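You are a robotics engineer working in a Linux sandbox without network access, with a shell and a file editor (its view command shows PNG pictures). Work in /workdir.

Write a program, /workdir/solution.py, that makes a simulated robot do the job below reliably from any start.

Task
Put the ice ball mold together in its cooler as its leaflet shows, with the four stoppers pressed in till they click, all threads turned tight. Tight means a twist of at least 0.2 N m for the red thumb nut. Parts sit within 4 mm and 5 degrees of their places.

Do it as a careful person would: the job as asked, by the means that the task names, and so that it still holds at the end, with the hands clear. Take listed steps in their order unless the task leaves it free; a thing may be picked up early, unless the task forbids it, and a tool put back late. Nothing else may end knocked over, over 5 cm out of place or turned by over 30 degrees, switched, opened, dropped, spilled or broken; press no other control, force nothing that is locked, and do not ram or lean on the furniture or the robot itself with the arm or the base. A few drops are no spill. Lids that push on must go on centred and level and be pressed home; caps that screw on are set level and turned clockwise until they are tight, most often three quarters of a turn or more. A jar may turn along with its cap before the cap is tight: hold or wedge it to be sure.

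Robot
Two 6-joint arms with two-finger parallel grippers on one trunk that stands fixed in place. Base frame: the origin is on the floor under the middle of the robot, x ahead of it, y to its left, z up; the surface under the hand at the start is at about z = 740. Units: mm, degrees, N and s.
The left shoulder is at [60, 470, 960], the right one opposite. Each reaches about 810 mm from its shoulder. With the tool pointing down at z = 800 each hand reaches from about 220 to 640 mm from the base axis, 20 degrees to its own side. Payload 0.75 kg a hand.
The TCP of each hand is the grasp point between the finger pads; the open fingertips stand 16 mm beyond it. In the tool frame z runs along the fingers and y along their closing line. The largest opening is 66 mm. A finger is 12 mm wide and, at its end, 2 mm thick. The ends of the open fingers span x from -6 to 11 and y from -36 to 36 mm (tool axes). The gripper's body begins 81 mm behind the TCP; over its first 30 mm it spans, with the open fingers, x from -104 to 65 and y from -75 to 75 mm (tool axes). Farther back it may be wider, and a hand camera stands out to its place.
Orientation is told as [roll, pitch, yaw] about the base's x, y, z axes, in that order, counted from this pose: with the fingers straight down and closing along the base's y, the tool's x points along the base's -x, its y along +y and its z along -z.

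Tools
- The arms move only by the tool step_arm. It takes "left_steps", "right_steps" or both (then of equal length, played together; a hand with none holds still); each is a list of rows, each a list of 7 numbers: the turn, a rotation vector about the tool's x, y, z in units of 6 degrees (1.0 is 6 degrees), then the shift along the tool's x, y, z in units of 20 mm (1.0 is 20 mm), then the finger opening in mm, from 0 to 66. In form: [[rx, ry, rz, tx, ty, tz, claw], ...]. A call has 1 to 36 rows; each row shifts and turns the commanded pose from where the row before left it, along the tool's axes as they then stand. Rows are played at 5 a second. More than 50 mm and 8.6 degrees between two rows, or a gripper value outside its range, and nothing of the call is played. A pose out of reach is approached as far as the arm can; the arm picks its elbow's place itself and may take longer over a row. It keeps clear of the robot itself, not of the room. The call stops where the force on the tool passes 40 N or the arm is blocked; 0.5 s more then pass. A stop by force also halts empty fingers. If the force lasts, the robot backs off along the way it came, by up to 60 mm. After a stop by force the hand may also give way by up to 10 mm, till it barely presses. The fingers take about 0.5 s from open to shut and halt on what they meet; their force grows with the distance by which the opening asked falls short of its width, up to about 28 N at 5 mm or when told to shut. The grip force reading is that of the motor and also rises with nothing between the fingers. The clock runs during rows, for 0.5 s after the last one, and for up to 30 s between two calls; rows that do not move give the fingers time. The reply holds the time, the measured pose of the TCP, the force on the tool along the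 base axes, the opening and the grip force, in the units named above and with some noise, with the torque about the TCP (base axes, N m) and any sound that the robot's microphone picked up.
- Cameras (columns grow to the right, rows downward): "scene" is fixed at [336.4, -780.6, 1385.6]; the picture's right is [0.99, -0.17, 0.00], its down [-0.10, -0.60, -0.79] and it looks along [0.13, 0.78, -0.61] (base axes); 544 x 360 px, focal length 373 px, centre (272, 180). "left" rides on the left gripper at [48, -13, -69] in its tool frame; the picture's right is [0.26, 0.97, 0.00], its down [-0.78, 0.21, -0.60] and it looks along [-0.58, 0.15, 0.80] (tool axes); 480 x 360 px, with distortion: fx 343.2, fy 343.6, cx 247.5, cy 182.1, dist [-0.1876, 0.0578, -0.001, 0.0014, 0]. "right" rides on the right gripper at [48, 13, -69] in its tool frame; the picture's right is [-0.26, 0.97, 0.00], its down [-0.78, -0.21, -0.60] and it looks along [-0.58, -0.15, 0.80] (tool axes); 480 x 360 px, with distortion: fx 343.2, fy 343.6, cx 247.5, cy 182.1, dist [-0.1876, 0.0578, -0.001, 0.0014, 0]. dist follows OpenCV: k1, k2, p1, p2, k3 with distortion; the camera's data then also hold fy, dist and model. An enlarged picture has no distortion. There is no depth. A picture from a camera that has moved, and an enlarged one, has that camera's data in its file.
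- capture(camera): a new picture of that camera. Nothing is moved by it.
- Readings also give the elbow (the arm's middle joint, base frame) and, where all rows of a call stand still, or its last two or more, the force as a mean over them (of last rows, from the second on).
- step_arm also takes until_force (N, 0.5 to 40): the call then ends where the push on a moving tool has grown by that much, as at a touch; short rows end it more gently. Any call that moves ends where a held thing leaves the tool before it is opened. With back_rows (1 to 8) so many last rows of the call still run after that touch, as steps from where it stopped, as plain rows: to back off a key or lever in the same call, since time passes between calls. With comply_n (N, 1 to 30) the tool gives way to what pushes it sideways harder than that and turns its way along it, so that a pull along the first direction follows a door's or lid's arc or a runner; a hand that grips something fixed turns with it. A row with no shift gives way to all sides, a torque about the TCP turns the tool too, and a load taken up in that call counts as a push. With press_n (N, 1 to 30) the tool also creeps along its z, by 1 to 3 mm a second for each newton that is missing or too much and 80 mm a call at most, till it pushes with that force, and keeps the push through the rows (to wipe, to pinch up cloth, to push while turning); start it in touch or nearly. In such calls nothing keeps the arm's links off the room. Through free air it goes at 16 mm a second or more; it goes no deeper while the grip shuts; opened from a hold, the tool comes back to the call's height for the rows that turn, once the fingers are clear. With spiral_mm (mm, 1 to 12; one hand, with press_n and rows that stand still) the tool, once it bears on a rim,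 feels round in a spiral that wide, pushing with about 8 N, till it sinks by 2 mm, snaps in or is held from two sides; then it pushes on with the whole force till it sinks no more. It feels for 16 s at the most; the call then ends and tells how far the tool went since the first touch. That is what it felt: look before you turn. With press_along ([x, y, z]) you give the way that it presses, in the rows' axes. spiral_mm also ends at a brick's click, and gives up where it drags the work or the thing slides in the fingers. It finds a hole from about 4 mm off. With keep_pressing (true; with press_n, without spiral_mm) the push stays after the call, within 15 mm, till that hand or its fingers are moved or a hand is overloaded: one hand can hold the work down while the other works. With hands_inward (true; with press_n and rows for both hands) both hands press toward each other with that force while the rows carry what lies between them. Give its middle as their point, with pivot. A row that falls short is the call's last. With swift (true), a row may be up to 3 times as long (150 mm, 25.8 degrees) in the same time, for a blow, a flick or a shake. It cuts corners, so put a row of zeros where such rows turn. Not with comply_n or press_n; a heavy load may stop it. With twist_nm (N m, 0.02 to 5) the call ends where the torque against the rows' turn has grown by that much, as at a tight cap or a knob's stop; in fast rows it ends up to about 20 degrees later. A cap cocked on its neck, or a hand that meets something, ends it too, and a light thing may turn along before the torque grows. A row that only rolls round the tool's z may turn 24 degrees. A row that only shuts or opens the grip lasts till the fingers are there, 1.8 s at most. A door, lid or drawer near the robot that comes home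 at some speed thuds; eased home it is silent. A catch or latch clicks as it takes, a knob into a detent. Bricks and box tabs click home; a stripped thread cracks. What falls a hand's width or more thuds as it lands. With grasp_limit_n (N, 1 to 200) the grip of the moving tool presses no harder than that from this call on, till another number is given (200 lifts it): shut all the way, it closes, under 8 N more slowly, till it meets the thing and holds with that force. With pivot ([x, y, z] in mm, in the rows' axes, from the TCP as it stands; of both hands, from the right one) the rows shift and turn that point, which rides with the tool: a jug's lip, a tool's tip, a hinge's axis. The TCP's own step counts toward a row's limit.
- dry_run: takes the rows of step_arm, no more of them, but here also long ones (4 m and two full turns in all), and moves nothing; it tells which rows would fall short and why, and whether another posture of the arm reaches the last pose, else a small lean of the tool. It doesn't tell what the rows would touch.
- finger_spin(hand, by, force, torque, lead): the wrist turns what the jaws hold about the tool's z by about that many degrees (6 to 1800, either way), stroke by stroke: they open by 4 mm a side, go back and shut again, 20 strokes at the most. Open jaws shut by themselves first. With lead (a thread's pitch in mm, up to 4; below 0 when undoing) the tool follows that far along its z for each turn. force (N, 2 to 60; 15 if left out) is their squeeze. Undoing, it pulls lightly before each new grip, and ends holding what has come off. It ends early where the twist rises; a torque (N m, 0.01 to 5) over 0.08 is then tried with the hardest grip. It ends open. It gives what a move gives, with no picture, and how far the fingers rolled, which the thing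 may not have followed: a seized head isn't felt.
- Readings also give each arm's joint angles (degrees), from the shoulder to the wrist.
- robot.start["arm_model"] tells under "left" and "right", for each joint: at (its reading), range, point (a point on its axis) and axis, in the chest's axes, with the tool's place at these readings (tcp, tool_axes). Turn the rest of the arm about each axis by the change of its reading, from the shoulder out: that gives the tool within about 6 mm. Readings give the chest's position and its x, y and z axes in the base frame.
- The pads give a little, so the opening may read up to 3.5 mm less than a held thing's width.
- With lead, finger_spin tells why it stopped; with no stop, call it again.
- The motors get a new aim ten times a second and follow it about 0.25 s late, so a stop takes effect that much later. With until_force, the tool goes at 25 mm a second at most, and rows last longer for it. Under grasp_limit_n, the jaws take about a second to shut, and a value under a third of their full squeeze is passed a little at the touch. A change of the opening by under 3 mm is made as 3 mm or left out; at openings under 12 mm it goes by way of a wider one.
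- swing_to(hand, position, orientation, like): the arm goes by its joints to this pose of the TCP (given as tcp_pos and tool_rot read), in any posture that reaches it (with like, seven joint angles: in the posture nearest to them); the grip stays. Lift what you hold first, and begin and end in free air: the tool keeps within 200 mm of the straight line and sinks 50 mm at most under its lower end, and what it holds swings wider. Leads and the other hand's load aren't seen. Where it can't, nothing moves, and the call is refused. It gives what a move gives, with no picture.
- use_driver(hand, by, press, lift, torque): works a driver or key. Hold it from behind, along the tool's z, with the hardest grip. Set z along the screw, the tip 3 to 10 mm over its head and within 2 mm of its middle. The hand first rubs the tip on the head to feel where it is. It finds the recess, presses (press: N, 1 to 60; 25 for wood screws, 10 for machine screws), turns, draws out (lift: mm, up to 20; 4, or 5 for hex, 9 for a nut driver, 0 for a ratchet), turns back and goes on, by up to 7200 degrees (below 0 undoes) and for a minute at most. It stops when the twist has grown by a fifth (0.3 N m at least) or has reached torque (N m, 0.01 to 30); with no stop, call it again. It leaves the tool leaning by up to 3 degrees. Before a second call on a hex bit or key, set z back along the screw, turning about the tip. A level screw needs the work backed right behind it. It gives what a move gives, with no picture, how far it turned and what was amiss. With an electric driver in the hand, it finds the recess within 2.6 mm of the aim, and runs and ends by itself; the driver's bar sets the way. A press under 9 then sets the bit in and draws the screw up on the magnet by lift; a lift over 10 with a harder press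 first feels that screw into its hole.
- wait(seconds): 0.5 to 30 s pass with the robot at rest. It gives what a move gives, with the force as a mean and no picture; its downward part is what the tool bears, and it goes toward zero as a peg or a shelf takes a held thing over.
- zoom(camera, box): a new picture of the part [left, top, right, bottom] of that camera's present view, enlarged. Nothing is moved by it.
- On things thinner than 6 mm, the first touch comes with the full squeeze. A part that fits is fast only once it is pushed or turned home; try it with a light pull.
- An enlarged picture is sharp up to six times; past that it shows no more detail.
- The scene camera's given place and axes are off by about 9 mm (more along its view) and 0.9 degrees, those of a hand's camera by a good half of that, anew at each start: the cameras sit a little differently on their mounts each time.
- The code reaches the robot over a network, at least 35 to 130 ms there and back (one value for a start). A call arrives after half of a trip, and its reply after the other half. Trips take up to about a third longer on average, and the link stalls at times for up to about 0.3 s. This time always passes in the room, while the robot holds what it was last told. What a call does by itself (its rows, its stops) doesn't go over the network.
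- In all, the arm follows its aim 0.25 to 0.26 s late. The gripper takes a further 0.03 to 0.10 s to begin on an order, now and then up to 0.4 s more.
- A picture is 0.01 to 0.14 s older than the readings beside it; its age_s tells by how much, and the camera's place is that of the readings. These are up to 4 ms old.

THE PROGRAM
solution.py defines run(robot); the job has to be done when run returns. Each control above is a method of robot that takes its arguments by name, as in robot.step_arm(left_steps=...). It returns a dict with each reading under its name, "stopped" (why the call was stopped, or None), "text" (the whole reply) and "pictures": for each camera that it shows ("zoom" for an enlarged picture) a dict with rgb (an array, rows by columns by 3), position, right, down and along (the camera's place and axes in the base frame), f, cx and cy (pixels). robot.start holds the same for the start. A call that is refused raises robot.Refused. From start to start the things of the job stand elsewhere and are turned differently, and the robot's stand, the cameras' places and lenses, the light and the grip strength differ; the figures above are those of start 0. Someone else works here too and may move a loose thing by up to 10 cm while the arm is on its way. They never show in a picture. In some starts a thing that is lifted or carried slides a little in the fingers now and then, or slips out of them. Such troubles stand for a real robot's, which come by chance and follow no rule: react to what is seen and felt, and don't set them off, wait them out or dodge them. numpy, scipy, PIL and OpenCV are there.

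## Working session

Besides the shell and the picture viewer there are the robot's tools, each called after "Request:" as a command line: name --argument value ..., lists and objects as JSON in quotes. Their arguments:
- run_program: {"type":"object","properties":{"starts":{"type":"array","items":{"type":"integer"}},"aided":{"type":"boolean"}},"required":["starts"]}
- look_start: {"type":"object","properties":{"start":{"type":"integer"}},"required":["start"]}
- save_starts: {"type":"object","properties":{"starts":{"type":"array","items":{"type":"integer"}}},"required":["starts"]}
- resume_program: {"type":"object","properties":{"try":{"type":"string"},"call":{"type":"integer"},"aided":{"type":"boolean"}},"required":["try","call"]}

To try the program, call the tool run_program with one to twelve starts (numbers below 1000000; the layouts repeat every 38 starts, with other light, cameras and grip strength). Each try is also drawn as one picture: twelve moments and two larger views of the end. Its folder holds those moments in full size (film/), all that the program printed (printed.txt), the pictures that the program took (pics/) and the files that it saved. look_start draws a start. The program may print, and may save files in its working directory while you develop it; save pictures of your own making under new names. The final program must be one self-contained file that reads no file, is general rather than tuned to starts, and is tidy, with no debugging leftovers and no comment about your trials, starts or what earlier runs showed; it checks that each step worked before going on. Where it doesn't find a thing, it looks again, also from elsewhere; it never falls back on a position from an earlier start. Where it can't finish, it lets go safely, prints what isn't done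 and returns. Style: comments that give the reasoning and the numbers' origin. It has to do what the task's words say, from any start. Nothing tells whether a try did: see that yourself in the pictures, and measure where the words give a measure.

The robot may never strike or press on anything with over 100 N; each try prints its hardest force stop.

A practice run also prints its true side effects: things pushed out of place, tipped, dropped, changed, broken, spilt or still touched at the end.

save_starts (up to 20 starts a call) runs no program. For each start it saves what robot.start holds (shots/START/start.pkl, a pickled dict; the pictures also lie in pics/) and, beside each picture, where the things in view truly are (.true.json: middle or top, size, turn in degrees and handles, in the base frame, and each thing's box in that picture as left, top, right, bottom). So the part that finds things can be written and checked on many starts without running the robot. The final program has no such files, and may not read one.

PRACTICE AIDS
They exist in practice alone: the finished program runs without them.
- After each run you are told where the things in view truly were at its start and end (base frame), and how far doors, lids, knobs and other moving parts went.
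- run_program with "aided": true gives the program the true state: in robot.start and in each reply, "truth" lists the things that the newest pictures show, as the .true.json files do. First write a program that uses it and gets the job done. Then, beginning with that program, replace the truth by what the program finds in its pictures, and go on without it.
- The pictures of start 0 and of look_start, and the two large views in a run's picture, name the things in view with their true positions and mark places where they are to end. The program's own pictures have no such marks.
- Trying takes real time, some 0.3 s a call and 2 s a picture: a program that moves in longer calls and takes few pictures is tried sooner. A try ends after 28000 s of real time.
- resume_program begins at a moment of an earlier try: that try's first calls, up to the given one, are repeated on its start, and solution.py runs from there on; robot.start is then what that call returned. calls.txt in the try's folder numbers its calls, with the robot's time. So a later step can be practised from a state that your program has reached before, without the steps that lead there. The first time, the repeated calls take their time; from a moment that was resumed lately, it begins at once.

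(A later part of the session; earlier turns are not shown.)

```bash
cd /workdir/dev; cat src/85_handle.py src/90_job.py x4.py shim.py build.sh
```

```text
# ----------------------------------------------------------------------------
# Taking and setting down.
# ----------------------------------------------------------------------------

# How a part may shift between the pads, and the cooler under a touch (mm and degrees).
SLIDE = np.array([1.5, 0.3, 1.5, 1.5, 4.0, 1.0])
NUDGE = np.array([0.7, 0.7, 0.0, 0.0, 0.0, 0.4])


class Handler:
    """Picks and places under the eyes of both cameras."""

    def __init__(self, world, arms):
        self.world, self.arms = world, arms

    def confirm(self, arm, thing, point, width):
        """Looks at a thing, and allows for more and more of a shift until it is seen."""
        glance = arm.look(point, width)
        group = self.world.stack() if thing.kind is COOLER else [thing]
        for scale in (2, 5):
            if not thing.seen:
                self.world.shake(group, scale * (SLIDE if thing.holder else 2 * NUDGE))
                glance.track(thing)
        return thing.seen

    def take(self, plan, thing):
        """Closes a hand on a thing, checking on the way that nobody has moved it."""
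        world, arm, grip = self.world, plan.arm, GRIPS[thing.kind]
        planned = thing.pose

        def grasp():
            return nearest_twin(thing.kind, thing.pose, planned) @ plan.hold

        arm.opening = WIDE_OPEN
        arm.travel(arm.pulled_in(backed(grasp(), 60 + thing.kind.radius)))
        for back in (22 + grip.depth, None):
            if not self.confirm(arm, thing, world.middle(thing), 3 * thing.shape.reach + 20):
                thing.misses = 3
            if thing.lost or norm(difference(grasp(), planned @ plan.hold)) > 12:
                raise Setback(f"the {thing} isn't where it was")
            if back:
                arm.opening = float(grip.opening)
                arm.glide(backed(grasp(), back), 12, rest=2)
        play = (grip.opening - grip.width) / 2
        arm.settle(backed(grasp(), 18 + grip.depth), min(play / 3, 1.2))
        arm.glide(grasp(), 5)
        arm.settle(grasp(), 1.0, tries=2)
        arm.grip(0)
        say('   took', thing, 'gap', arm.gap, difference(arm.pose, grasp()))
        if not grip.width - 4.5 < arm.gap < grip.width + 2.5:
            thing.misses = 3
            raise Setback(f"the fingers didn't close on the {thing}")
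        # The pads centre the part and square it along their closing line.
        ideal = inv(plan.hold)
        shift = carried(PADS - ideal[:3, 3]) @ difference(inv(arm.pose) @ grasp() @ ideal, ideal)
        local = nudged(ideal, carried(ideal[:3, 3] - PADS) @ (shift * (1, 0, 1, 0, 1, 0)))
        world.put(thing, local, SLIDE, holder=arm.hand)
        arm.load, thing.seated = thing, False

    def check_load(self, arm):
        """Measures anew how the part lies in the fingers."""
        thing = arm.load
        self.world.shake([thing], SLIDE)
        before = thing.pose
        seen = self.confirm(arm, thing, self.world.middle(thing), 2.6 * thing.shape.reach + 10)
        say('   load', thing, seen, 'gap', arm.gap, difference(thing.pose, before))
        if arm.gap < GRIPS[thing.kind].width - 6:
            raise Setback(f"the {thing} slipped out of the fingers")

    def lift(self, arm):
        """Raises a part straight out of its place."""
        arm.glide(arm.pulled_in(raised(arm.pose, 22)), 6, rest=2)
        self.check_load(arm)

    def watch(self, arm):
        """Posts the idle hand at its own side of the cooler, to see what the load hides."""
        point = self.world.all(COOLER)[0].pose[:3, 3] + UP * 80
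        T = next(arm.viewpoints(point, 400, slant=55, roll=0), None)
        if T is None:
            arm.park()
        elif norm(difference(T, arm.pose)) > 30:
            arm.opening = WIDE_OPEN
            arm.travel(T)

    def compare(self, arm, thing, place):
        """Has both cameras look at a part and its place."""
        point = (self.world.middle(thing) + place) / 2
        width = 2.4 * thing.shape.reach + norm(self.world.middle(thing) - place) + 15
        for one in (arm.other, arm):
            one.look(point, width)
            say('    ', one.hand, 'sees', [t for t in self.world.known() if t.seen])

    def insert(self, plan, seat):
        """Lowers the held part into a seat. Where it stands up on a rim, it lifts and aims anew."""
        world, arm, thing = self.world, plan.arm, plan.arm.load

        def target(height):
            return raised(nearest_twin(thing.kind, seat.pose(), plan.goal) @ inv(thing.pose), height)

        arm.travel(arm.pulled_in(target(seat.entry + 22)))
        self.check_load(arm)
        self.compare(arm, thing, seat.pose()[:3, 3])
        for attempt in range(5):
            arm.glide(target(seat.entry + 4))
            arm.settle(target(seat.entry + 4), 1.2, thing.pose[:3, 3])
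            world.shake([thing], SLIDE * (1 if attempt else 0.3))
            self.compare(arm, thing, seat.pose()[:3, 3])
            arm.settle(target(seat.entry + 3), seat.play, thing.pose[:3, 3])
            say('   above', difference(world.where(thing), target(seat.entry + 3) @ thing.pose))
            if self._descend(arm, seat, target):
                return
            world.shake(world.stack(), NUDGE)
            arm.glide(raised(arm.pose, 4))
        raise Setback(f"the {thing} doesn't go into its place")

    def _descend(self, arm, seat, target):
        """Goes down in short steps, so that the soft arm never presses more than a few newtons."""
        first = seat.entry - 3.5
        for height in np.linspace(first, seat.stop, int(max(first - seat.stop, 0) / 12) + 2):
            for push in (0, 3, 6):
                arm.glide(target(height), 3, push=push)
                lag = arm.pose[2, 3] - target(height)[2, 3]
                say('   down', round(height, 1), push, difference(self.world.where(arm.load), target(height) @ arm.load.pose))
                if lag < (1.8 if height > seat.stop else -1):
                    break
            if lag > 1.8:
                return False
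        return True

    def let_go(self, arm, back=30):
        """Opens the fingers and draws them off."""
        thing = arm.load
        if thing:
            self.world.put(thing, self.world.where(thing), (2, 2, 2, 3, 3, 2))
        arm.load = None
        arm.grip(GRIPS[thing.kind].opening if thing else max(arm.opening, min(arm.gap + 8, WIDE_OPEN)))
        arm.glide(arm.pulled_in(raised(backed(arm.pose, back / 2), back / 2)))


# ----------------------------------------------------------------------------
# The job, in the leaflet's order.
# ----------------------------------------------------------------------------


class Seat:
    """A part's place, counted from the part that it sits on.

    The part first meets the others `entry` mm above the place, where it may be `play` mm off
    to the side, and it drops freely to `stop` mm above it.
    """

    def __init__(self, kind, under, offset, entry, play, stop=0.0):
        self.kind, self.under, self.offset = kind, under, offset
        self.entry, self.play, self.stop = entry, play, stop
        self.thing = None

    def pose(self):
        """Level, and with x along the rods."""
        return self.under.taken_pose() @ pose(self.offset)

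    def taken_pose(self):
        T = self.thing.pose
        if self.under:
            T = nearest_twin(self.kind, T, self.pose())
        return pose(T[:3, 3], UP * heading(T[:, 0]))


def leaflet(cooler):
    """The seats in the order of the leaflet's steps, beginning with the cooler itself."""
    base = Seat(COOLER, None, None, 0, 0)
    base.thing = cooler
    pan = Seat(PAN, base, (0, 0, 10), 46, 0.7)
    carrier = Seat(CARRIER, base, (0, 0, 40), 16, 0.7)
    cups = [Seat(CUP, carrier, (sx * MOLD_AT[0], sy * MOLD_AT[1], 0.2), 5.5, 0.5)
            for sy, sx in product((-1, 1), (1, -1))]
    domes = [Seat(DOME, cup, (0, 0, 29.4), 6.6, 0.5) for cup in cups]
    plate = Seat(PLATE, carrier, (0, 0, 62), 20, 0.5)
    nuts = [Seat(NUT, carrier, (s * ROD_AT[0], 0, 67), 15, 0.4, stop=11.5) for s in (1, -1)]
    stoppers = [Seat(STOPPER, dome, (0, 0, 36), 9, 0.4, stop=5) for dome in domes]
    hood = Seat(HOOD, base, (0, 0, 48), 82, 0.7)
    return [base, pan, carrier, *cups, *domes, plate, *nuts, *stoppers, hood]


class Job:
    def __init__(self, robot):
        self.world = World()
        self.arms = [Arm(robot, self.world, hand) for hand in ("right", "left")]
        self.arms[0].other, self.arms[1].other = self.arms[::-1]
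        self.survey = Survey(self.world, self.arms)
        self.planner = Planner(self.world, self.arms)
        self.handler = Handler(self.world, self.arms)
        self.seats = []

    def look_round(self):
        world = self.world
        self.survey.first_look()
        self.survey.find(PARTS, lambda: not any(thing.lost for thing in world.all(*PARTS)),
                         world.all(SOCKET)[2].pose[:3, 3])
        self.seats = leaflet(world.all(COOLER)[0])

    def fetch_cooler(self, seat):
        """Slides the cooler to where both hands reach into it."""
        world, cooler = self.world, seat.thing
        self.survey.find((COOLER,), lambda: not cooler.lost, cooler.pose[:3, 3])
        way = self.planner.lane()
        plan = self.planner.slide(way)
        arm = plan.arm
        arm.other.park()
        self.handler.take(plan, cooler)
        stations = [arm.pose] + [raised(T @ inv(cooler.pose), 0.5) for T in way]
        arm.play([world.joints_for(arm.hand, T) for A, B in zip(stations, stations[1:])
                  for T in between(A, B, 7)], rest=1)
        arm.settle(stations[-1], 2.0)
        self.handler.let_go(arm, 50)
        arm.bias[:], arm.opening = 0, WIDE_OPEN
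        T = nearest_twin(COOLER, cooler.pose, np.eye(4))
        world.put(cooler, pose((*T[:2, 3], TABLE), UP * heading(T[:, 0])), (3, 3, 0.3, 0.1, 0.1, 2))
        arm.view(world.middle(cooler), 350)
        self.handler.confirm(arm, cooler, None, None)

    def fill(self, seat):
        world, handler = self.world, self.handler

        def loose():
            return [thing for thing in world.all(seat.kind) if not (thing.lost or thing.seated)]

        last = [thing.pose[:3, 3] for thing in world.all(seat.kind) if thing.lost and thing.pose is not None]
        self.survey.find((seat.kind,), loose, last[0] if last else None)
        plan = thing = None
        for one in loose():
            better = self.planner.transfer(one, seat.pose(), seat.entry, plan.cost if plan else 30)
            if better:
                plan, thing = better, one
        if not plan:
            raise Setback(f"no hand can bring a {seat.kind} to its place")
        arm = plan.arm
        say('plan', thing, arm.hand, round(plan.cost, 1), thing.pose[:3, 3], 'lean', round(180 - lean_of(thing.pose @ plan.hold)), round(180 - lean_of(plan.goal @ plan.hold)))
        handler.watch(arm.other)
        handler.take(plan, thing)
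        handler.lift(arm)
        handler.insert(plan, seat)
        if seat.kind in SMALL_PARTS:
            return experiment(self, plan, seat)
        handler.let_go(arm)
        arm.grip(WIDE_OPEN)
        world.shake(world.stack(), NUDGE)
        handler.compare(arm, thing, seat.pose()[:3, 3])
        say('   rests', difference(nearest_twin(thing.kind, thing.pose, seat.pose()), seat.pose()))
        seat.thing, thing.seated = thing, True

    def recover(self):
        for arm in self.arms:
            if arm.opening < WIDE_OPEN:
                self.handler.let_go(arm)
                arm.grip(WIDE_OPEN)

    def step(self, seat):
        for _ in range(3):
            try:
                return self.fill(seat) if seat.under else self.fetch_cooler(seat)
            except Setback as trouble:
                say("SETBACK", trouble)
                self.recover()
        raise Setback("gave up")


class Stop(Exception): pass
def experiment(job,plan,seat):
    checkpoint(job,(plan,seat)); raise Stop
def checkpoint(job,extra=None):
    os.makedirs('ck',exist_ok=True); pickle.dump((job,extra),open('ck/%04d.pkl'%REC.n,'wb')); say('== checkpoint',REC.n,extra if isinstance(extra,int) else '')
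def resume(robot):
    f=open('/workdir/dev/resume.txt').read().strip(); job,extra=pickle.load(open(f,'rb')); REC.n=int(f[-8:-4])
    for a in job.arms: a.robot=REC
    return job,extra
def run(robot):
    global REC
    REC=Rec(robot); k=0
    if robot.start['t']>1: job,k=resume(robot)
    else: job=Job(REC); job.look_round()
    try:
        for i in range(k,len(job.seats)): checkpoint(job,i); job.step(job.seats[i])
    except (Stop,Setback) as e: print(repr(e))
    dump(job.world)

# ---- dev shim
import json, traceback, glob, re
START=int((re.findall(r'start(\d+)',os.getcwd())+['1'])[0])
cv2.setNumThreads(1)
class Rec:
    def __init__(s,robot): s.r=robot; s.start=robot.start; s.Refused=robot.Refused; s.n=0; s.log=[]; s.t=0; s.truth=robot.start.get('truth')
    def __getattr__(s,name):
        if name.startswith('__'): raise AttributeError(name)
        def f(**kw):
            s.n+=1; r=getattr(s.r,name)(**kw); s.t=r.get('t',s.t); s.last=r; s.truth=r.get('truth') or s.truth
            s.log.append((name,kw,{k:v for k,v in r.items() if k!='pictures'}))
            extra={k:v for k,v in r.items() if not k.startswith(('left','right','chest')) and k not in('t','text','pictures','truth') and v is not None and (not hasattr(v,'__len__') or len(v))}
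            if extra and name!='zoom': say('  [%s]'%name,extra)
            return r
        return f
REC=None; LOG=None
def say(*a):
    global LOG
    if REC is None: return print(*a) if 'v=1' in sys.argv else None
    LOG=LOG or open('log.txt','w'); print('%4d %4.0f'%(REC.n,REC.t),*a,file=LOG,flush=True)
_pic0=Arm.picture; _sight0=Glance.sight
def _sg(self,t,within=np.inf):
    f=_sight0(self,t,within); s=f[0]
    if within==np.inf and s.share>.3 and (s.support<.5 or s.fill<.3 or s.surprise>25): say('    miss %s share %.2f sup %.2f fill %.2f sur %.0f'%(t,s.share,s.support,s.fill,s.surprise))
    return f
Glance.sight=_sg
def _picture(self,*a,**k):
    p=_pic0(self,*a,**k); os.makedirs('g',exist_ok=True); w=self.world; c=w.cov; w.cov=c.astype(np.float32); before=pickle.dumps(w); w.cov=c
    pickle.dump((before,self.hand,{k:(cv2.imencode('.jpg',v,[cv2.IMWRITE_JPEG_QUALITY,97,cv2.IMWRITE_JPEG_SAMPLING_FACTOR,cv2.IMWRITE_JPEG_SAMPLING_FACTOR_444])[1] if k=='rgb' else v) for k,v in p.items()}),open('g/%04d.pkl'%REC.n,'wb'))
    return p
Arm.picture=_picture
Arm.__getstate__=lambda s:{k:v for k,v in s.__dict__.items() if k!='robot'}
def dump(w):
    for t in w.known(): T=w.where(t); say('   ',t,T[:3,3],round(heading(T[:,0]),1),round(lean_of(T),1))
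# usage: build.sh [experiment.py]; dev solution.py is a stub that imports dev/lib.py
cd /workdir/dev; cat src/*.py dbg.py shim.py $1 > lib.py
printf 'import sys\nsys.path.insert(0,"/workdir/dev")\nfrom lib import run\n' > ../solution.py
```

```bash
cd /workdir/dev; cat src/50_world.py
```

```text
# ----------------------------------------------------------------------------
# What is where. The hands lie several degrees off their readings, while the
# parts fit to under a millimetre. So one Kalman filter estimates the arms'
# errors together with the poses of all things, and every picture feeds it.
# ----------------------------------------------------------------------------

# An arm's errors, as standard deviations in mm and degrees. Holding both stands' x and the
# left one's y at their given values pins the frame down.
ARM_ERRORS = np.array([[0, 7, 5, 0.5, 0.5, 1.5],          # the stand's pose
                       [0, 1, 1, 3, 2, 2.5],              # the joints' zeros
                       [0, 0.06, 0.06, 0.5, 0.5, 0],      # bending for each N m of weight
                       [6, 3, 8, 0.7, 0.7, 0.5],          # the camera on its mount
                       [0.3, 0.3, 0.3, 0.08, 0.08, 0.08]])  # the rest, which changes with posture
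MOUNT, REST = 3, 4


def nominal_mount(hand):
    s = SIDE[hand]
    along = unit(np.array([-0.5765, 0.153 * s, 0.8026]))
    down = unit(np.cross(along, (0.2563 * s, 0.9666, 0)))
    return frame(np.cross(down, along), down, along, (48.4, -12.3 * s, -70.0))


class Thing:
    """One part. `pose` is None until it is found, and in the tool's axes while it is held."""

    def __init__(self, kind, slot):
        self.kind, self.shape, self.slot = kind, kind.shape, slot
        self.pose = self.holder = None
        self.seated = self.seen = False
        self.may_have_tipped = kind in SMALL_PARTS
        self.misses = 0

    def __repr__(self):
        return self.kind.name

    @property
    def lost(self):
        return self.pose is None or self.misses >= 3


class World:
    """The estimates and their joint covariance. Methods that return a pose and a matrix give
    with the latter the pose's step for a change of the estimates."""

    def __init__(self):
        self.joints, self.gap = {}, {}
        self.forget()

    def forget(self):
        self.errors = {hand: np.zeros_like(ARM_ERRORS) for hand in SIDE}
        self.slots = dict(zip(SIDE, np.arange(2 * ARM_ERRORS.size).reshape(2, -1, 6)))
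        kinds = [kind for kind, count in KIT.items() for _ in range(count)]
        self.things = [Thing(kind, 2 * ARM_ERRORS.size + 6 * k + np.arange(6))
                       for k, kind in enumerate(kinds)]
        self.cov = np.diag(np.r_[ARM_ERRORS.ravel(), ARM_ERRORS.ravel(), np.zeros(6 * len(kinds))] ** 2)
        self.cov[1, 1] = 0
        self.rear = self.right_end = None

    def all(self, *kinds):
        return [thing for thing in self.things if thing.kind in kinds]

    def known(self):
        return [thing for thing in self.things if thing.pose is not None]

    def stack(self):
        """The cooler and all that is seated in it."""
        return self.all(COOLER) + [thing for thing in self.things if thing.seated]

    def covers(self, thing, point):
        """Whether a point lies over a thing's footprint."""
        return thing.kind.body.radius_of(apply(inv(self.where(thing)), point)) < thing.kind.radius

    def ground(self, point):
        return TABLE + BOARD * any(self.covers(board, point) for board in self.all(*BOARDS))

    def room(self, points, apart_from):
        """How near some points come to the things and the furniture, up to 20 mm."""
        x, y, z = (points - UP * TABLE).T
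        if self.rear is None:
            # Before the first look, the tallest part could be anywhere.
            nearest = min(20, z.min() - BOARD - HOOD.shape.height - 10)
        else:
            # The leaflet leans back behind the kit, and other people's things lie to its right.
            leaflet = np.maximum(self.rear + 0.4 * z - x, z - 250)
            clutter = np.maximum(y - self.right_end, z - 70)
            nearest = min(20, z.min(), x.min() - TRUNK_FRONT, leaflet.min(), clutter.min())
        low, high = points.min(axis=0), points.max(axis=0)
        for thing in self.known():
            T = self.where(thing)
            middle = apply(T, thing.shape.middle)
            if thing not in apart_from and norm(middle - np.clip(middle, low, high)) < thing.shape.reach + nearest:
                near = points[np.square(points - middle).sum(axis=1) < (thing.shape.reach + 20) ** 2]
                nearest = thing.shape.distance(apply(inv(T), near)).min(initial=nearest)
        return nearest

    def room_from_hand(self, points, hand):
        """The same for a hand, less the 30 mm at which the robot begins to steer clear by itself."""
        local = apply(inv(self.tool(hand)), points[::3])
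        if norm(local, axis=1).min() > 280:
            return 20
        return min(norm(local - np.clip(local, skin.min(axis=0), skin.max(axis=0)), axis=1).min()
                   for skin in (finger_skin(WIDE_OPEN, 1), finger_skin(WIDE_OPEN, -1), *HAND_BODY)) - 30

    # -- the model

    def tool_model(self, hand, q):
        stand, zeros, bending, _, rest = self.errors[hand]
        torques = weight_torques(q, *forward(hand, q))
        T, J = forward(hand, q + zeros + bending * torques)
        T = nudged(nudged(pose(SHOULDER[hand]), stand) @ pose(-SHOULDER[hand]) @ T, rest)
        D = np.zeros((6, len(self.cov)))
        D[:, self.slots[hand].ravel()] = np.hstack(
            [carried(T[:3, 3] - SHOULDER[hand]), J, J * torques, np.zeros((6, 6)), np.eye(6)])
        return T, D

    def tool(self, hand):
        return self.tool_model(hand, self.joints[hand])[0]

    def joints_for(self, hand, T):
        """The joint readings at which the tool truly has this pose."""
        stand, zeros, bending, _, rest = self.errors[hand]
        T = pose(SHOULDER[hand]) @ inv(nudged(pose(SHOULDER[hand]), stand)) @ nudged(T, -rest)
        q = inverse(hand, T) - zeros
        return q - bending * weight_torques(q, *forward(hand, q))

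    def mount(self, hand):
        return nudged(nominal_mount(hand), self.errors[hand][MOUNT])

    def _riding(self, hand, local, slot):
        T, D = self.tool_model(hand, self.joints[hand])
        D = carried(T[:3, :3] @ local[:3, 3]) @ D
        D[:, slot] = turned(T)
        return T @ local, D

    def camera_model(self, hand):
        return self._riding(hand, self.mount(hand), self.slots[hand][MOUNT])

    def thing_model(self, thing):
        if thing.holder:
            return self._riding(thing.holder, thing.pose, thing.slot)
        return thing.pose, np.eye(6, len(self.cov), thing.slot[0])

    def where(self, thing):
        return self.thing_model(thing)[0] if thing.holder else thing.pose

    def middle(self, thing):
        return apply(self.where(thing), thing.shape.middle)

    # -- what makes the estimates less sure

    def note(self, hand, q):
        """Takes new joint readings. The unexplained rest fades over some 15 degrees of travel."""
        travel = np.abs(q - self.joints.get(hand, q)).max()
        self.joints[hand] = q
        kept, slot = np.exp(-travel / 15 - 0.03 * (travel > 0.1)), self.slots[hand][REST]
        self.errors[hand][REST] *= kept
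        self.cov[slot] *= kept
        self.cov[:, slot] *= kept
        self.cov[slot, slot] += (1 - kept ** 2) * ARM_ERRORS[REST] ** 2

    def put(self, thing, T, doubt, holder=None, on=None):
        """Forgets what was known of a thing's pose and assumes this one instead.

        `doubt` holds its standard deviations, counted from the thing it is `on`, if any.
        """
        thing.pose, thing.holder, thing.misses = T, holder, 0
        G = carried(T[:3, 3] - on.pose[:3, 3]) @ self.thing_model(on)[1] if on else 0 * self.cov[:6]
        self.cov[thing.slot] = G @ self.cov
        self.cov[:, thing.slot] = self.cov @ G.T
        self.shake([thing], doubt)

    def shake(self, things, doubt):
        """Allows that these things have moved as one, about the first of them or the pads."""
        centre = PADS if things[0].holder else things[0].pose[:3, 3]
        G = np.zeros((len(self.cov), 6))
        for thing in things:
            G[thing.slot] = carried(thing.pose[:3, 3] - centre) * doubt
        self.cov += G @ G.T

    # -- what makes them surer

    def absorb(self, sighting, D, spread):
        self._update(sighting.step, sighting.information, D, spread)

    def assume(self, thing, T, doubt):
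        """Takes a pose that a resting thing must have as if it had been measured."""
        D, H = self.thing_model(thing)[1], np.diag(1 / np.square(doubt))
        spread = D @ self.cov @ D.T + 1e-6 * np.eye(6)
        step = np.linalg.solve(np.linalg.inv(spread) + H, H @ difference(T, thing.pose))
        self._update(step, H, D, spread)

    def _update(self, step, H, D, spread):
        """The Kalman update, in a form that allows for directions that a picture can't tell."""
        shared = self.cov @ D.T
        change = shared @ np.linalg.solve(spread, step)
        self.cov -= shared @ np.linalg.solve(np.eye(6) + H @ spread, H) @ shared.T
        self.cov = (self.cov + self.cov.T) / 2
        for hand, slots in self.slots.items():
            self.errors[hand] += change[slots]
        for thing in self.known():
            thing.pose = nudged(thing.pose, change[thing.slot])

    def find_fingers(self, hand, pictures):
        """Ties a camera to its open fingertips, which alone stay sharp in the mean of some pictures.

        The camera is least sure along its own view, so the fit starts from several distances.
        """
        view = View(dict(pictures[0], rgb=np.mean([picture["rgb"] for picture in pictures], axis=0)))
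        fingers, mount = FingerEdges(self.gap[hand]), self.mount(hand)
        D = np.zeros((6, len(self.cov)))
        D[:, self.slots[hand][MOUNT]] = -turned(inv(mount)) @ carried(-mount[:3, 3])
        spread = D @ self.cov @ D.T + np.diag([0.05, 0.05, 0.1, 0.15, 0.2, 0.1]) ** 2
        best = max((Sighting(view, fingers, "black", raised(inv(mount), farther), spread, first_reach=16)
                    for farther in range(-28, 29, 4)), key=lambda sighting: sighting.support)
        best.step = difference(best.pose, inv(mount))
        self.absorb(best, D, spread)


class Glance:
    """Brings the world up to date with one picture of a hand's camera."""

    def __init__(self, world, hand, picture):
        self.world, self.hand, self.view = world, hand, View(picture)
        self.joints = dict(world.joints)
        self.recall()
        for other in SIDE:
            T, gap = inv(self.camera) @ world.tool(other), round(world.gap[other])
            body = () if other == hand else HAND_BODY
            for skin in (finger_skin(gap, 1), finger_skin(gap, -1)) + body:
                self.view.cover(apply(T, skin), self.view.f * (0.012 if other == hand else 0.005))
        for thing in world.things:
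            thing.seen = False

    def recall(self):
        """Sets the world's arms as they stood for this picture."""
        for hand, q in self.joints.items():
            self.world.note(hand, q)
        self.camera, self.camera_D = self.world.camera_model(self.hand)

    def sight(self, thing, within=np.inf):
        """Fits a thing near its estimate; returns what World.absorb takes."""
        world, back = self.world, inv(self.camera)
        T, D = world.thing_model(thing)
        D = turned(back) @ (D - carried(T[:3, 3] - self.camera[:3, 3]) @ self.camera_D)
        middle = apply(back @ T, thing.shape.middle)
        # An outline that is off all round, by the model or by glare, misleads about the
        # distance and the tilt: the more so, the smaller the thing.
        off = 0.1 + 0.2 * norm(middle) / self.view.f
        floor = np.diag([off] * 3 + [1.5 * off / thing.kind.radius / RAD] * 3) ** 2
        floor[:3, :3] += np.outer(middle, middle) * (off / thing.kind.radius) ** 2
        to_origin = carried((back @ T)[:3, 3] - middle)
        spread = D @ world.cov @ D.T + to_origin @ floor @ to_origin.T
        others = []
        for other in world.known():
            U = back @ world.where(other)
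            centre = apply(U, other.shape.middle)
            if (other is not thing and other.kind not in BOARDS
                    and norm(np.cross(centre, unit(middle))) < other.shape.reach + thing.shape.reach):
                others.append((other.shape, inv(U)))
        return Sighting(self.view, thing.shape, thing.kind.colour, back @ T, spread, others, within), D, spread

    def _accept(self, thing, found):
        self.world.absorb(*found)
        self.camera, self.camera_D = self.world.camera_model(self.hand)
        thing.seen, thing.misses = True, 0

    def grid(self, xs, ys, z):
        """The pixels that show a level grid of points."""
        back = inv(self.camera)
        return self.view.project(apply(back, UP * z) + xs[:, None, None] * back[:3, 0]
                                 + ys[:, None] * back[:3, 1])

    def size_of(self, kind, point):
        """The radius in pixels of such a thing at that point."""
        return self.view.f * kind.radius / norm(point - self.camera[:3, 3])

    def in_frame(self, thing):
        middle = apply(inv(self.camera), self.world.middle(thing))
        edge = self.view.size / 2 + 1.3 * self.view.f * thing.shape.reach / max(middle[2], 1)
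        return middle[2] > 0 and (abs(self.view.project(middle) - self.view.size / 2) < edge).all()

    def track(self, thing):
        """Refines a known thing. One that is well in view but not found there earns a miss.

        Returns whether it was found, or None if the picture can't tell.
        """
        if not self.in_frame(thing) or self.size_of(thing.kind, self.world.middle(thing)) < 13:
            return None
        found = self.sight(thing)
        sighting = found[0]
        plenty = sighting.share > 0.35 or sighting.extent > 500
        if sighting.searched:
            good = plenty and sighting.support > 0.6 and sighting.fill > 0.3
        else:
            good = ((sighting.share > 0.08 or sighting.extent > 120)
                    and sighting.support > (0.5 if sighting.fill > 0.3 else 0.6))
        if good and sighting.surprise < 25:
            self._accept(thing, found)
            return True
        if plenty:
            thing.misses += 3 if sighting.fill < 0.2 and sighting.support < 0.45 else 1
            return False
        return None

    def track_all(self):
        """Large things go first: they fix the camera, so that no small one is taken for its twin."""
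        for thing in sorted(self.world.known(), key=lambda one: -one.kind.radius):
            if thing.kind not in BOARDS:
                self.track(thing)

    def identify(self, thing, place):
        """Tries every way that a thing can lie at a place, and keeps the best if it is good."""
        world, kind, tries = self.world, thing.kind, []
        before = thing.pose, thing.misses, world.cov.copy()
        tilt = 7 if thing.may_have_tipped or not kind.period else 1.5
        doubt = (30, 30, 4, tilt, tilt, 15)
        eye, bulk = self.camera[:3, 3], UP * np.mean(kind.levels)
        ray = apply(place, bulk) - eye
        if world.rear:
            place = raised(place, world.ground(place[:3, 3]) - place[2, 3])
        for tip, height in (rest for rest in kind.rests if rest[0] < 45 or thing.may_have_tipped):
            for yaw in (range(0, 360, 30 if tip == 90 else 60) if 0 < tip < 180
                        else (0, 90) if kind in (PAN, CARRIER) else (0,)):
                T = raised(place, height) @ rot_z(yaw) @ rot_y(tip)
                centre = apply(T, bulk)
                T[:3, 3] += eye + ray * (centre - eye)[2] / ray[2] - centre
                world.put(thing, T, doubt)
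                tries.append((T, self.sight(thing, within=6 + kind.radius / 8)))
        T, found = max(tries, key=lambda one: one[1][0].merit() * (1.06 if lean_of(one[0]) < 1 else 1))
        best = found[0]
        good = best.support + best.fill / 2 > 1.05 and best.fill > 0.35 and best.share > 0.55 and best.surprise < 25
        if good:
            world.put(thing, T, doubt)
            self._accept(thing, found)
        else:
            thing.pose, thing.misses, world.cov = before
        return good

    def unexplained(self, kind):
        """Lost things of a kind, each with a place of its colour where nothing is known to be."""
        world = self.world
        if not any(thing.lost for thing in world.all(kind)):
            return
        for place in likely_places(self, kind, TABLE if kind is COOLER else TABLE + BOARD):
            def away(thing):
                return 200 if thing.pose is None else norm((world.middle(thing) - place[:3, 3])[:2])

            lost = [thing for thing in world.all(kind) if thing.lost and not thing.holder]
            taken = any(away(other) < 0.7 * (other.kind.radius + kind.radius)
                        or (other.kind.period and world.covers(other, place[:3, 3]))
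                        for other in world.all(*PARTS) if not other.lost)
            # Farther back there are only the leaflet's drawings of the parts.
            if lost and not taken and place[0, 3] < (world.rear or np.inf) + 45:
                yield min(lost, key=away), place

    def search(self, *kinds):
        for kind in kinds:
            for thing, place in self.unexplained(kind):
                self.identify(thing, place)
```

```bash
cd /workdir/dev; cat src/60_arm.py src/80_plan.py
```

```text
# ----------------------------------------------------------------------------
# Moving. Poses are true ones; the world's model turns them into joint readings.
# ----------------------------------------------------------------------------

# The soft joints sag by so many degrees for each N m of weight, and friction holds them until
# the aim leads by a dead band that grows with the weight.
SAG = np.array([0, 0.16, 0.12, 0.3, 0.3, 0])
DEAD_BAND = np.array([0.22, 0.2, 0.15, 0.1, 0.12, 0.2])
DEAD_BAND_PER_NM = 0.08

# From the shoulder to the wrist, with the elbow still bent by about 20 degrees.
LONGEST_REACH = 597.0


class Setback(Exception):
    """A step went wrong in a way that a new look and another attempt may mend."""


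def read_joints(reply, hand):
    """Joint angles finer than their 0.1 degree readings, by weighing in the TCP's reading."""
    s = -SIDE[hand]
    q = np.delete(reply[hand + "_joint angles"], 2) * (s, 1, 1, s, 1, s)
    turn = Rotation.from_euler("xyz", reply[hand + "_tool_rot"], degrees=True).as_rotvec() / RAD
    T, J = forward(hand, q)
    miss = difference(pose(reply[hand + "_tcp_pos"], turn) @ FINGERS_DOWN, T)
    weighted = J.T / np.repeat([0.1, 0.05], 3) ** 2
    return q + np.linalg.solve(weighted @ J + np.eye(6) / 0.03 ** 2, weighted @ miss)


def between(A, B, stride):
    """Poses on the straight way from A (left out) to B, at most `stride` mm or 6 degrees apart."""
    step = difference(B, A)
    count = int(max(norm(step[:3]) / stride, norm(step[3:]) / 6)) + 1
    return [nudged(A, step * (k + 1) / count) for k in range(count)]


class Arm:
    """One arm with its gripper and camera."""

    def __init__(self, robot, world, hand):
        self.robot, self.world, self.hand = robot, world, hand
        self.lens = {key: robot.start["pictures"][hand][key] for key in ("f", "cx", "cy", "dist")}
        self.opening, self.bias, self.load = WIDE_OPEN, np.zeros(6), None
        self.other = None
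        self._read(robot.start)
        self._guess_aim()

    @property
    def pose(self):
        return self.world.tool(self.hand)

    @property
    def joints(self):
        return self.world.joints[self.hand]

    @property
    def gap(self):
        return self.world.gap[self.hand]

    # -- talking to the robot

    def _read(self, reply):
        self.reply = reply
        for hand in SIDE:
            self.world.note(hand, read_joints(reply, hand))
            self.world.gap[hand] = reply[hand + "_finger_gap"]

    def _aim_for(self, q, motion=0.0, push=0.0):
        """The pose to command so that the joints, moving that way, come to rest at q while the
        fingertips push down with so many newtons."""
        T, J = forward(self.hand, q)
        torques = weight_torques(q, T, J) + 1e-3 * push * (carried(FINGERTIP * T[:3, 2]) @ J)[2] / RAD
        friction = (DEAD_BAND + DEAD_BAND_PER_NM * abs(torques)) * np.tanh(motion / 0.1)
        return forward(self.hand, q - SAG * torques + friction + self.bias)[0]

    def _guess_aim(self):
        """Rows count from the commanded pose, which isn't told after the robot has changed it."""
        self.aim, self.aim_known = self._aim_for(self.joints), False

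    def _fix_aim(self):
        """Only swing_to sets the commanded pose outright. For use in free air."""
        self.bias[:] = 0
        aim = self._aim_for(self.joints)
        turn = Rotation.from_matrix((aim @ inv(FINGERS_DOWN))[:3, :3]).as_euler("xyz", degrees=True)
        try:
            self._read(self.robot.swing_to(hand=self.hand, position=aim[:3, 3].tolist(),
                                           orientation=turn.tolist(),
                                           like=list(self.reply[self.hand + "_joint angles"])))
            self.aim, self.aim_known = aim, not self.reply["stopped"]
        except self.robot.Refused:
            pass

    def play(self, path, rest=0, push=0.0, **options):
        """Moves through a list of joint readings, then holds still for `rest` rows."""
        rows = []
        for k, (before, q) in enumerate(zip([self.joints] + path, path)):
            aim = self._aim_for(q, q - before, push * (k + 1) / len(path))
            step = difference(aim, self.aim)
            for T in [aim] if norm(step[:3]) < 48 and norm(step[3:]) < 8.4 else between(self.aim, aim, 40):
                row = inv(self.aim) @ T
                rows.append(np.r_[rotvec_of(row) / 6, row[:3, 3] / 20, self.opening].tolist())
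                self.aim = T
        rows += [[0, 0, 0, 0, 0, 0, self.opening]] * rest
        for first in range(0, len(rows), 36):
            self._read(self.robot.step_arm(**{self.hand + "_steps": rows[first:first + 36]}, **options))
            if self.reply["stopped"]:
                self._guess_aim()
                raise Setback(f"the {self.hand} arm stopped: {self.reply['stopped']}")

    def grip(self, opening):
        self.opening = float(opening)
        self.play([], rest=3)

    def picture(self, at=None, width=None):
        """A picture without distortion, enlarged to about `width` mm round a point if given."""
        size = np.array([480.0, 360.0])
        low, part = np.zeros(2), 1.0
        if at is not None:
            point = apply(inv(self.world.camera_model(self.hand)[0]), at)
            ray = np.clip(point[:2] / max(point[2], 1), -1, 1)
            k1, k2 = self.lens["dist"][:2]
            pixel = (self.lens["f"] * ray * (1 + k1 * (ray @ ray) + k2 * (ray @ ray) ** 2)
                     + (self.lens["cx"], self.lens["cy"]))
            part = np.clip(self.lens["f"] * width / norm(point) / size[1], 1 / 6, 1)
            low = np.clip(pixel - part * size / 2, 0, (1 - part) * size)
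        reply = self.robot.zoom(camera=self.hand, box=np.r_[low, low + part * size].round(1).tolist())
        return reply["pictures"]["zoom"]

    def look(self, at=None, width=None):
        glance = Glance(self.world, self.hand, self.picture(at, width))
        glance.track_all()
        return glance

    # -- what the arm can do

    def stretch(self, T):
        """The distance from the shoulder to the wrist at a tool pose."""
        return norm(wrist_of(self.hand, T) - self.world.errors[self.hand][0, :3])

    def strain(self, T):
        """A cost that is small well inside the joints' ranges, and infinite outside."""
        stretch = self.stretch(T)
        if stretch > LONGEST_REACH:
            return np.inf
        q = inverse(self.hand, T) - self.world.errors[self.hand][1]
        # With the wrist nearly straight, its two roll joints would whirl.
        if (q < JOINT_LOW + 5).any() or (q > JOINT_HIGH - 5).any() or q[4] < 15 or abs(q[3]) > 85:
            return np.inf
        return (max(stretch - 560, 0) ** 2 / 25 ** 2 + (q[3] / 45) ** 2
                + max(35 - q[4], 0) ** 2 / 12 ** 2 + max(abs(q[5]) - 150, 0) ** 2 / 15 ** 2)

    def pulled_in(self, T):
        """The pose, drawn level toward the shoulder as far as it takes to reach it."""
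        inward = pose(-3 * unit(wrist_of(self.hand, T) * (1, 1, 0)))
        for _ in range(100):
            if self.stretch(T) <= LONGEST_REACH:
                break
            T = inward @ T
        return T

    def skin(self, T, gap, loaded):
        """Points on the hand, and on its load, at a tool pose."""
        skins = [finger_skin(round(gap), 1), finger_skin(round(gap), -1), *HAND_BODY]
        if loaded and self.load:
            skins.append(apply(self.load.pose, self.load.shape.point[::7]))
        return apply(T, np.vstack(skins))

    def room(self, T):
        """The clearance of the hand and its load at a tool pose, up to 20 mm."""
        points = self.skin(T, max(self.gap, self.opening), True)
        return min(self.world.room(points, (self.load,)), self.world.room_from_hand(points, self.other.hand))

    # -- going places

    def glide(self, T, stride=8.0, rest=1, push=0.0):
        """Goes straight to a pose, `stride` mm to the row."""
        self.play([self.world.joints_for(self.hand, U) for U in between(self.pose, T, stride)], rest, push)

    def learn(self, T):
        """Takes what is missing to this pose for lasting: all of a large miss, less of a small one."""
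        miss = self.world.joints_for(self.hand, T) - self.joints
        self.bias = np.clip(self.bias + 0.8 * miss - 0.45 * np.clip(miss, -0.3, 0.3), -4, 4)

    def settle(self, T, within=0.6, point=(0, 0, FINGERTIP), tries=8):
        """Corrects until a point of the tool is that near its place sideways.

        Each move scatters by about half a millimetre, so the last tenths take a few tries.
        """
        for k in range(tries):
            miss = apply(self.pose, point) - apply(T, point)
            turn = norm(difference(self.pose, T)[3:])
            if max(norm(miss[:2]), abs(miss[2]) / 2.5, turn) < within * (1 + k / tries):
                break
            self.learn(T)
            self.glide(T, rest=0)
        if norm(difference(self.pose, T)) > 4 + within:
            raise Setback(f"the {self.hand} hand doesn't get to its place")

    def _way(self, start, goal, height):
        """Joint readings that lead up to a height, across by the joints, and down to the goal."""
        up, down = ([self.world.joints_for(self.hand, self.pulled_in(U))
                     for U in [T] + between(T, raised(T, max(height - T[2, 3], 0)), 18)]
                    for T in (start, goal))
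        swing = down[-1] - up[-1]
        speeds = np.abs([forward(self.hand, q)[1] @ swing for q in (up[-1], down[-1])]).max(axis=0)
        count = int(max(norm(speeds[:3]) / 26, norm(speeds[3:]) / 7)) + 1
        return up[1:] + [up[-1] + swing * k / count for k in range(1, count)] + down[::-1]

    def travel(self, goal):
        """Goes to a pose by the lowest way that is clear, so that nothing could fall far."""
        start = self.pose
        ends = [(T[:3, 3], self.room(T)) for T in (start, goal)]
        best = (-np.inf, None)
        for rise in (0, 15, 30, 50, 75, 100, 130, 165, 200, 250):
            path = self._way(start, goal, min(start[2, 3], goal[2, 3]) + rise)
            spare = np.inf
            for q in path:
                T = self.world.tool_model(self.hand, q)[0]
                needed = min([14] + [room - 1 + 0.1 * norm(T[:2, 3] - end[:2]) for end, room in ends])
                spare = min(spare, self.room(T) - needed)
                if spare < best[0]:
                    break
            best = max(best, (spare, path), key=lambda one: one[0])
            if spare >= 0:
                break
        if best[0] < -9:
            raise Setback(f"the {self.hand} arm finds no clear way")
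        if not self.aim_known and ends[0][1] > 12:
            self._fix_aim()
        self.play(best[1], rest=2)
        if not self.aim_known and ends[1][1] > 12:
            self._fix_aim()

    def park(self):
        """Waits out of the other arm's way, high over its own end of the table."""
        T = tool_pose((330, 480 * SIDE[self.hand], TABLE + 280), 0)
        if norm(self.pose[:3, 3] - T[:3, 3]) > 60:
            self.travel(T)

    def give_way(self, point):
        if norm((self.pose[:3, 3] - point)[:2]) < 400:
            self.park()

    def viewpoints(self, target, distance, slant=20, roll=None):
        """Poses, best first, that show a point above the fingers, `slant` degrees from overhead."""
        roll = self.joints[5] if roll is None else roll
        ahead = self.world.mount(self.hand) @ rot_x(14)
        options = []
        for lean, turn in product(range(-30, 51, 10), range(-160, 161, 20)):
            T = tool_pose((0, 0, 0), bearing(self.hand, target), lean, turn)
            T[:3, 3] = target - apply(T @ ahead, UP * distance)
            cost = (self.strain(T) + ((180 - lean_of(T @ ahead) - slant) / 12) ** 2
                    + ((turn - roll) / 60) ** 2)
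            options.append((cost, T))
        for cost, T in sorted(options, key=lambda one: one[0]):
            if cost < np.inf and self.room(T) > 18:
                yield T

    def view(self, target, distance, slant=20, roll=None):
        """Brings the camera to bear on a point; tells whether it could."""
        T = next(self.viewpoints(np.asarray(target, float), distance, slant, roll), None)
        if T is not None:
            self.travel(T)
        return T is not None


# ----------------------------------------------------------------------------
# Choosing a hand and a grip.
# ----------------------------------------------------------------------------

# The pads close on a point at `height` on the part's axis, `depth` behind the fingertips. The
# part is `width` thick there. The hand may pitch about the closing line by up to `pitch`.
Grip = namedtuple("Grip", "height depth width opening pitch")
GRIPS = {COOLER: Grip(40, 8, 12.6, 34, 45),     # by a wall
         PAN: Grip(19, 8, 11.2, 30, 40),        # by its tab
         CARRIER: Grip(26, 8, 13.2, 30, 35),    # by its post
         CUP: Grip(25, 4, 56, 63, 30),
         DOME: Grip(39.5, 4, 16.2, 28, 35),     # by its neck
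         PLATE: Grip(17.5, 7, 10.2, 24, 40),    # by its tab
         NUT: Grip(11, 5, 25.8, 36, 30),
         STOPPER: Grip(16.5, 4, 16, 24, 120),
         HOOD: Grip(112, 7, 31.4, 50, 35)}      # by its knob
COOLER_WALL = 78.7

# Where both hands reach into the cooler nearly upright, with all of it still on the table.
WORKPLACE = (345.0, 30.0)

Plan = namedtuple("Plan", "cost arm hold goal")


def hold_of(kind, pitch):
    """The tool's pose in a part's axes. A nut goes on the tool's axis, about which it is spun."""
    grip = GRIPS[kind]
    return (pose(UP * grip.height) @ rot_y(-pitch) @ FINGERS_DOWN
            @ pose((0 if kind is NUT else -PADS[0], 0, grip.depth - FINGERTIP)))


def backed(T, distance):
    return T @ pose((0, 0, -distance))


def nearest_twin(kind, T, like):
    """Of the poses in which a kind looks as at T, the one that is turned most like another."""
    R = inv(T) @ like
    yaw = heading((R[0, 0] + R[1, 1], R[1, 0] - R[0, 1]))
    return T @ rot_z(yaw - wrap(yaw, kind.period) if kind.period else yaw)


class Planner:
    """Weighs grips by the strain on the arm and by the room that they leave."""

    def __init__(self, world, arms):
        self.world, self.arms = world, arms

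    def cheapest(self, arm, thing, options, limit):
        """Takes (extra cost, tool poses, result) options; returns the best (cost, result)."""
        best = (limit, None)
        rated = [(extra + max(arm.strain(poses[0]), arm.strain(poses[-1])), poses, result)
                 for extra, poses, result in options]
        for cost, poses, result in sorted(rated, key=lambda one: one[0]):
            if cost >= best[0]:
                break
            for T in poses:
                room = self.world.room(arm.skin(T, GRIPS[thing.kind].opening, False), (thing,))
                cost += np.inf if room < 0.5 else 4 / room - 0.2
                if cost >= best[0]:
                    break
            else:
                best = (cost, result)
        return best

    def best_pick(self, arm, thing, hold, limit):
        options = []
        for yaw in range(0, 360, thing.kind.period or 15):
            T = thing.pose @ rot_z(yaw) @ hold
            if T[2, 2] < -0.6:
                # Pads that don't close level would first push the part into the table.
                options.append((30 * T[2, 1] ** 2, [T, backed(T, 12), backed(T, 35), raised(T, 20)],
                                rot_z(yaw) @ hold))
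        return self.cheapest(arm, thing, options, limit)

    def best_put(self, arm, thing, hold, goal, entry, limit):
        options = []
        for yaw in range(0, 360, thing.kind.period or 15):
            T = goal @ rot_z(yaw) @ hold
            options.append((0, [T, raised(T, entry + 15)], goal @ rot_z(yaw)))
        return self.cheapest(arm, thing, options, limit)

    def transfer(self, thing, goal, entry, limit=30.0, pitches=None):
        """The best Plan that takes a thing to a pose from `entry` mm above it, or None."""
        kind, best = thing.kind, None
        pitches = pitches or range(-GRIPS[kind].pitch, GRIPS[kind].pitch + 1, 5)
        spins = range(0, kind.period, 15) if kind in (CARRIER, HOOD) else (0,)
        for pitch, spin, arm in product(sorted(pitches, key=abs), spins, self.arms):
            hold = rot_z(spin) @ hold_of(kind, pitch)
            cost = sum((abs(pitch) - lean_of(T)) ** 2 for T in (thing.pose, goal)) / 40 ** 2
            put_cost, twin = self.best_put(arm, thing, hold, goal, entry, limit - cost)
            if twin is not None:
                pick_cost, turned_hold = self.best_pick(arm, thing, hold, limit - cost - put_cost)
                if turned_hold is not None:
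                    limit = cost + put_cost + pick_cost
                    best = Plan(limit, arm, turned_hold, twin @ hold @ inv(turned_hold))
        return best

    def lane(self):
        """Poses along which the cooler can slide toward the robot, between the boards."""
        cooler = self.world.all(COOLER)[0]
        points = np.vstack([apply(thing.pose, thing.shape.point[::3])
                            for thing in self.world.known() if thing is not cooler])
        (x0, y, z), half = cooler.pose[:3, 3], COOLER.radius
        square, left, way = nearest_twin(COOLER, np.eye(4), cooler.pose), points[:, 1] > y, []
        for x in np.linspace(x0, WORKPLACE[0], int(abs(x0 - WORKPLACE[0]) / 5) + 2):
            abreast = abs(points[:, 0] - x) < half + 10
            low = points[abreast & ~left, 1].max(initial=-300) + half
            high = points[abreast & left, 1].min(initial=300) - half
            margin = min(12, (high - low) / 2)
            y = np.clip(WORKPLACE[1], low + margin, high - margin)
            if margin < 3:
                break
            way.append(pose((x, y, z)) @ square)
        return way

    def slide(self, way):
        """The best Plan that takes the cooler by a wall and along that way, or None."""
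        cooler, best = self.world.all(COOLER)[0], None
        options = []
        for wall, aside, flip, pitch in product(range(0, 360, 90), (0, -40, 40), (0, 180), range(-45, 46, 5)):
            hold = rot_z(wall) @ pose((aside, COOLER_WALL, 0)) @ rot_z(flip) @ hold_of(COOLER, pitch)
            T = cooler.pose @ hold
            # A pull that misses the middle would twist the wall in the fingers.
            lever = T[1, 3] - cooler.pose[1, 3]
            options.append(((pitch / 30) ** 2 + (lever / 45) ** 2,
                            [T, backed(T, 35)] + [U @ hold for U in way[4::8] + way[-1:]], hold))
        for arm in self.arms:
            cost, hold = self.cheapest(arm, cooler, options, best.cost if best else 40)
            if hold is not None:
                best = Plan(cost, arm, hold, way[-1])
        return best
```

```bash
cd /workdir/dev; sh build.sh x4.py; cat show.py dbg.py ed.py; python -c "import lib"
```

```text
# show.py RUN START [calls... | a-b] : replays pictures with the current code and draws the estimates
import sys,glob; from lib import *; from util import *
def load(f):
    b,h,p=pickle.load(open(f,'rb')); p['rgb']=cv2.imdecode(p['rgb'],1); w=pickle.loads(b); w.cov=w.cov.astype(float); w.__dict__.setdefault('rear',None); return w,h,p
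def files(run,start,sel=()):
    fs=sorted(glob.glob('/workdir/runs/%03d_start%s/g/*.pkl'%(int(run),start))); n=lambda f:int(f[-8:-4]); out=[]
    for s in sel:
        a,_,b=s.partition('-'); out+=[f for f in fs if int(a)<=n(f)<=int(b or a)]
    return out if sel else fs
if __name__=='__main__':
    opt=dict(a.split('=') for a in sys.argv if '=' in a); A=[a for a in sys.argv if '=' not in a]; ims=[]; k=float(opt.get('k',1))
    for f in files(A[1],A[2],A[3:]):
        w,h,p=load(f); g=Glance(w,h,p)
        if opt.get('v'): print(f[-8:-4])
        if not opt.get('pre'): g.track_all()
        if opt.get('s'): g.search(*PARTS)
        im=cv2.resize(p['rgb'],None,fx=k,fy=k,interpolation=cv2.INTER_CUBIC) if opt.get('raw') else overlay(g,p['rgb'],k); cv2.putText(im,f[-8:-4]+h[0],(3,14),0,.5,(255,255,0)); ims.append(im)
    sheet(ims,int(opt.get('c',min(len(ims),4 if k<=1 else 2))))
def rectify(g,rgb,T,xr,zr,k=20):
    """picture laid on the plane through T's z axis that faces the camera; grid every mm (ticks)"""
    eye=apply(inv(T),g.camera[:3,3]); side=unit(np.cross(UP,eye)); xs=np.arange(xr[0],xr[1],1/k); zs=np.arange(zr[1],zr[0],-1/k)
    P=xs[None,:,None]*side+zs[:,None,None]*UP; im=View.sample(rgb,g.view.project(apply(inv(g.camera)@T,P)),cv2.INTER_CUBIC).copy()
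    for x in range(int(xr[0]),int(xr[1])+1):
        for z in range(int(zr[0]),int(zr[1])+1):
            cv2.circle(im,(int((x-xr[0])*k),int((zr[1]-z)*k)),2 if x%5==0 and z%5==0 else 0,(0,0,255) if x or z else (0,0,0),-1)
    return im,90-np.arccos(unit(eye)[2])/RAD
import pickle, time, sys, os
np.set_printoptions(precision=2, suppress=True, linewidth=200)
def overlay(g,rgb,k=1):
    im=cv2.resize(np.ascontiguousarray(rgb),None,fx=k,fy=k,interpolation=cv2.INTER_CUBIC); w=g.world; back=inv(g.camera); K=[(t,back@w.where(t)) for t in w.known() if g.in_frame(t)]
    for t,T in K:
        s=Sighting.__new__(Sighting); s.view,s.shape,s.pose=g.view,t.shape,T; s.others=[(o.shape,inv(U)) for o,U in K if o is not t and o.kind not in BOARDS and norm(U[:3,3]-T[:3,3])<t.shape.reach+o.shape.reach+60]
        s._choose_edges(); U=g.view.project(apply(T,t.shape.point[s.index]))
        for u,o in zip(U,s.outline): cv2.circle(im,tuple(np.round((u+0.5)*k-0.5).astype(int).tolist()),0 if k<2 else 1,((0,255,0) if t.seen else (255,0,0)) if o else (255,0,255),-1)
    cs,_=cv2.findContours(cv2.resize(g.view.clear,None,fx=k,fy=k),cv2.RETR_LIST,cv2.CHAIN_APPROX_SIMPLE); cv2.drawContours(im,cs,-1,(255,255,0),1)
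    return im
def _kind(name): return next(k for k in globals().values() if isinstance(k,Kind) and k.name==name)
def _shape(name): return _kind(name).shape
Kind.__reduce__=lambda s:(_kind,(s.name,))
Shape.__reduce__=lambda s:(_shape,(next(k.name for k in globals().values() if isinstance(k,Kind) and k.shape is s),))
def sub(f,a,b):
    p='/workdir/dev/'+f; s=open(p).read(); assert s.count(a)==1,(s.count(a),a); open(p,'w').write(s.replace(a,b))
def span(f,a,b,new):
    p='/workdir/dev/'+f; s=open(p).read(); i=s.index(a); j=s.index(b,i+1) if b else len(s); open(p,'w').write(s[:i]+new+s[j:])
```

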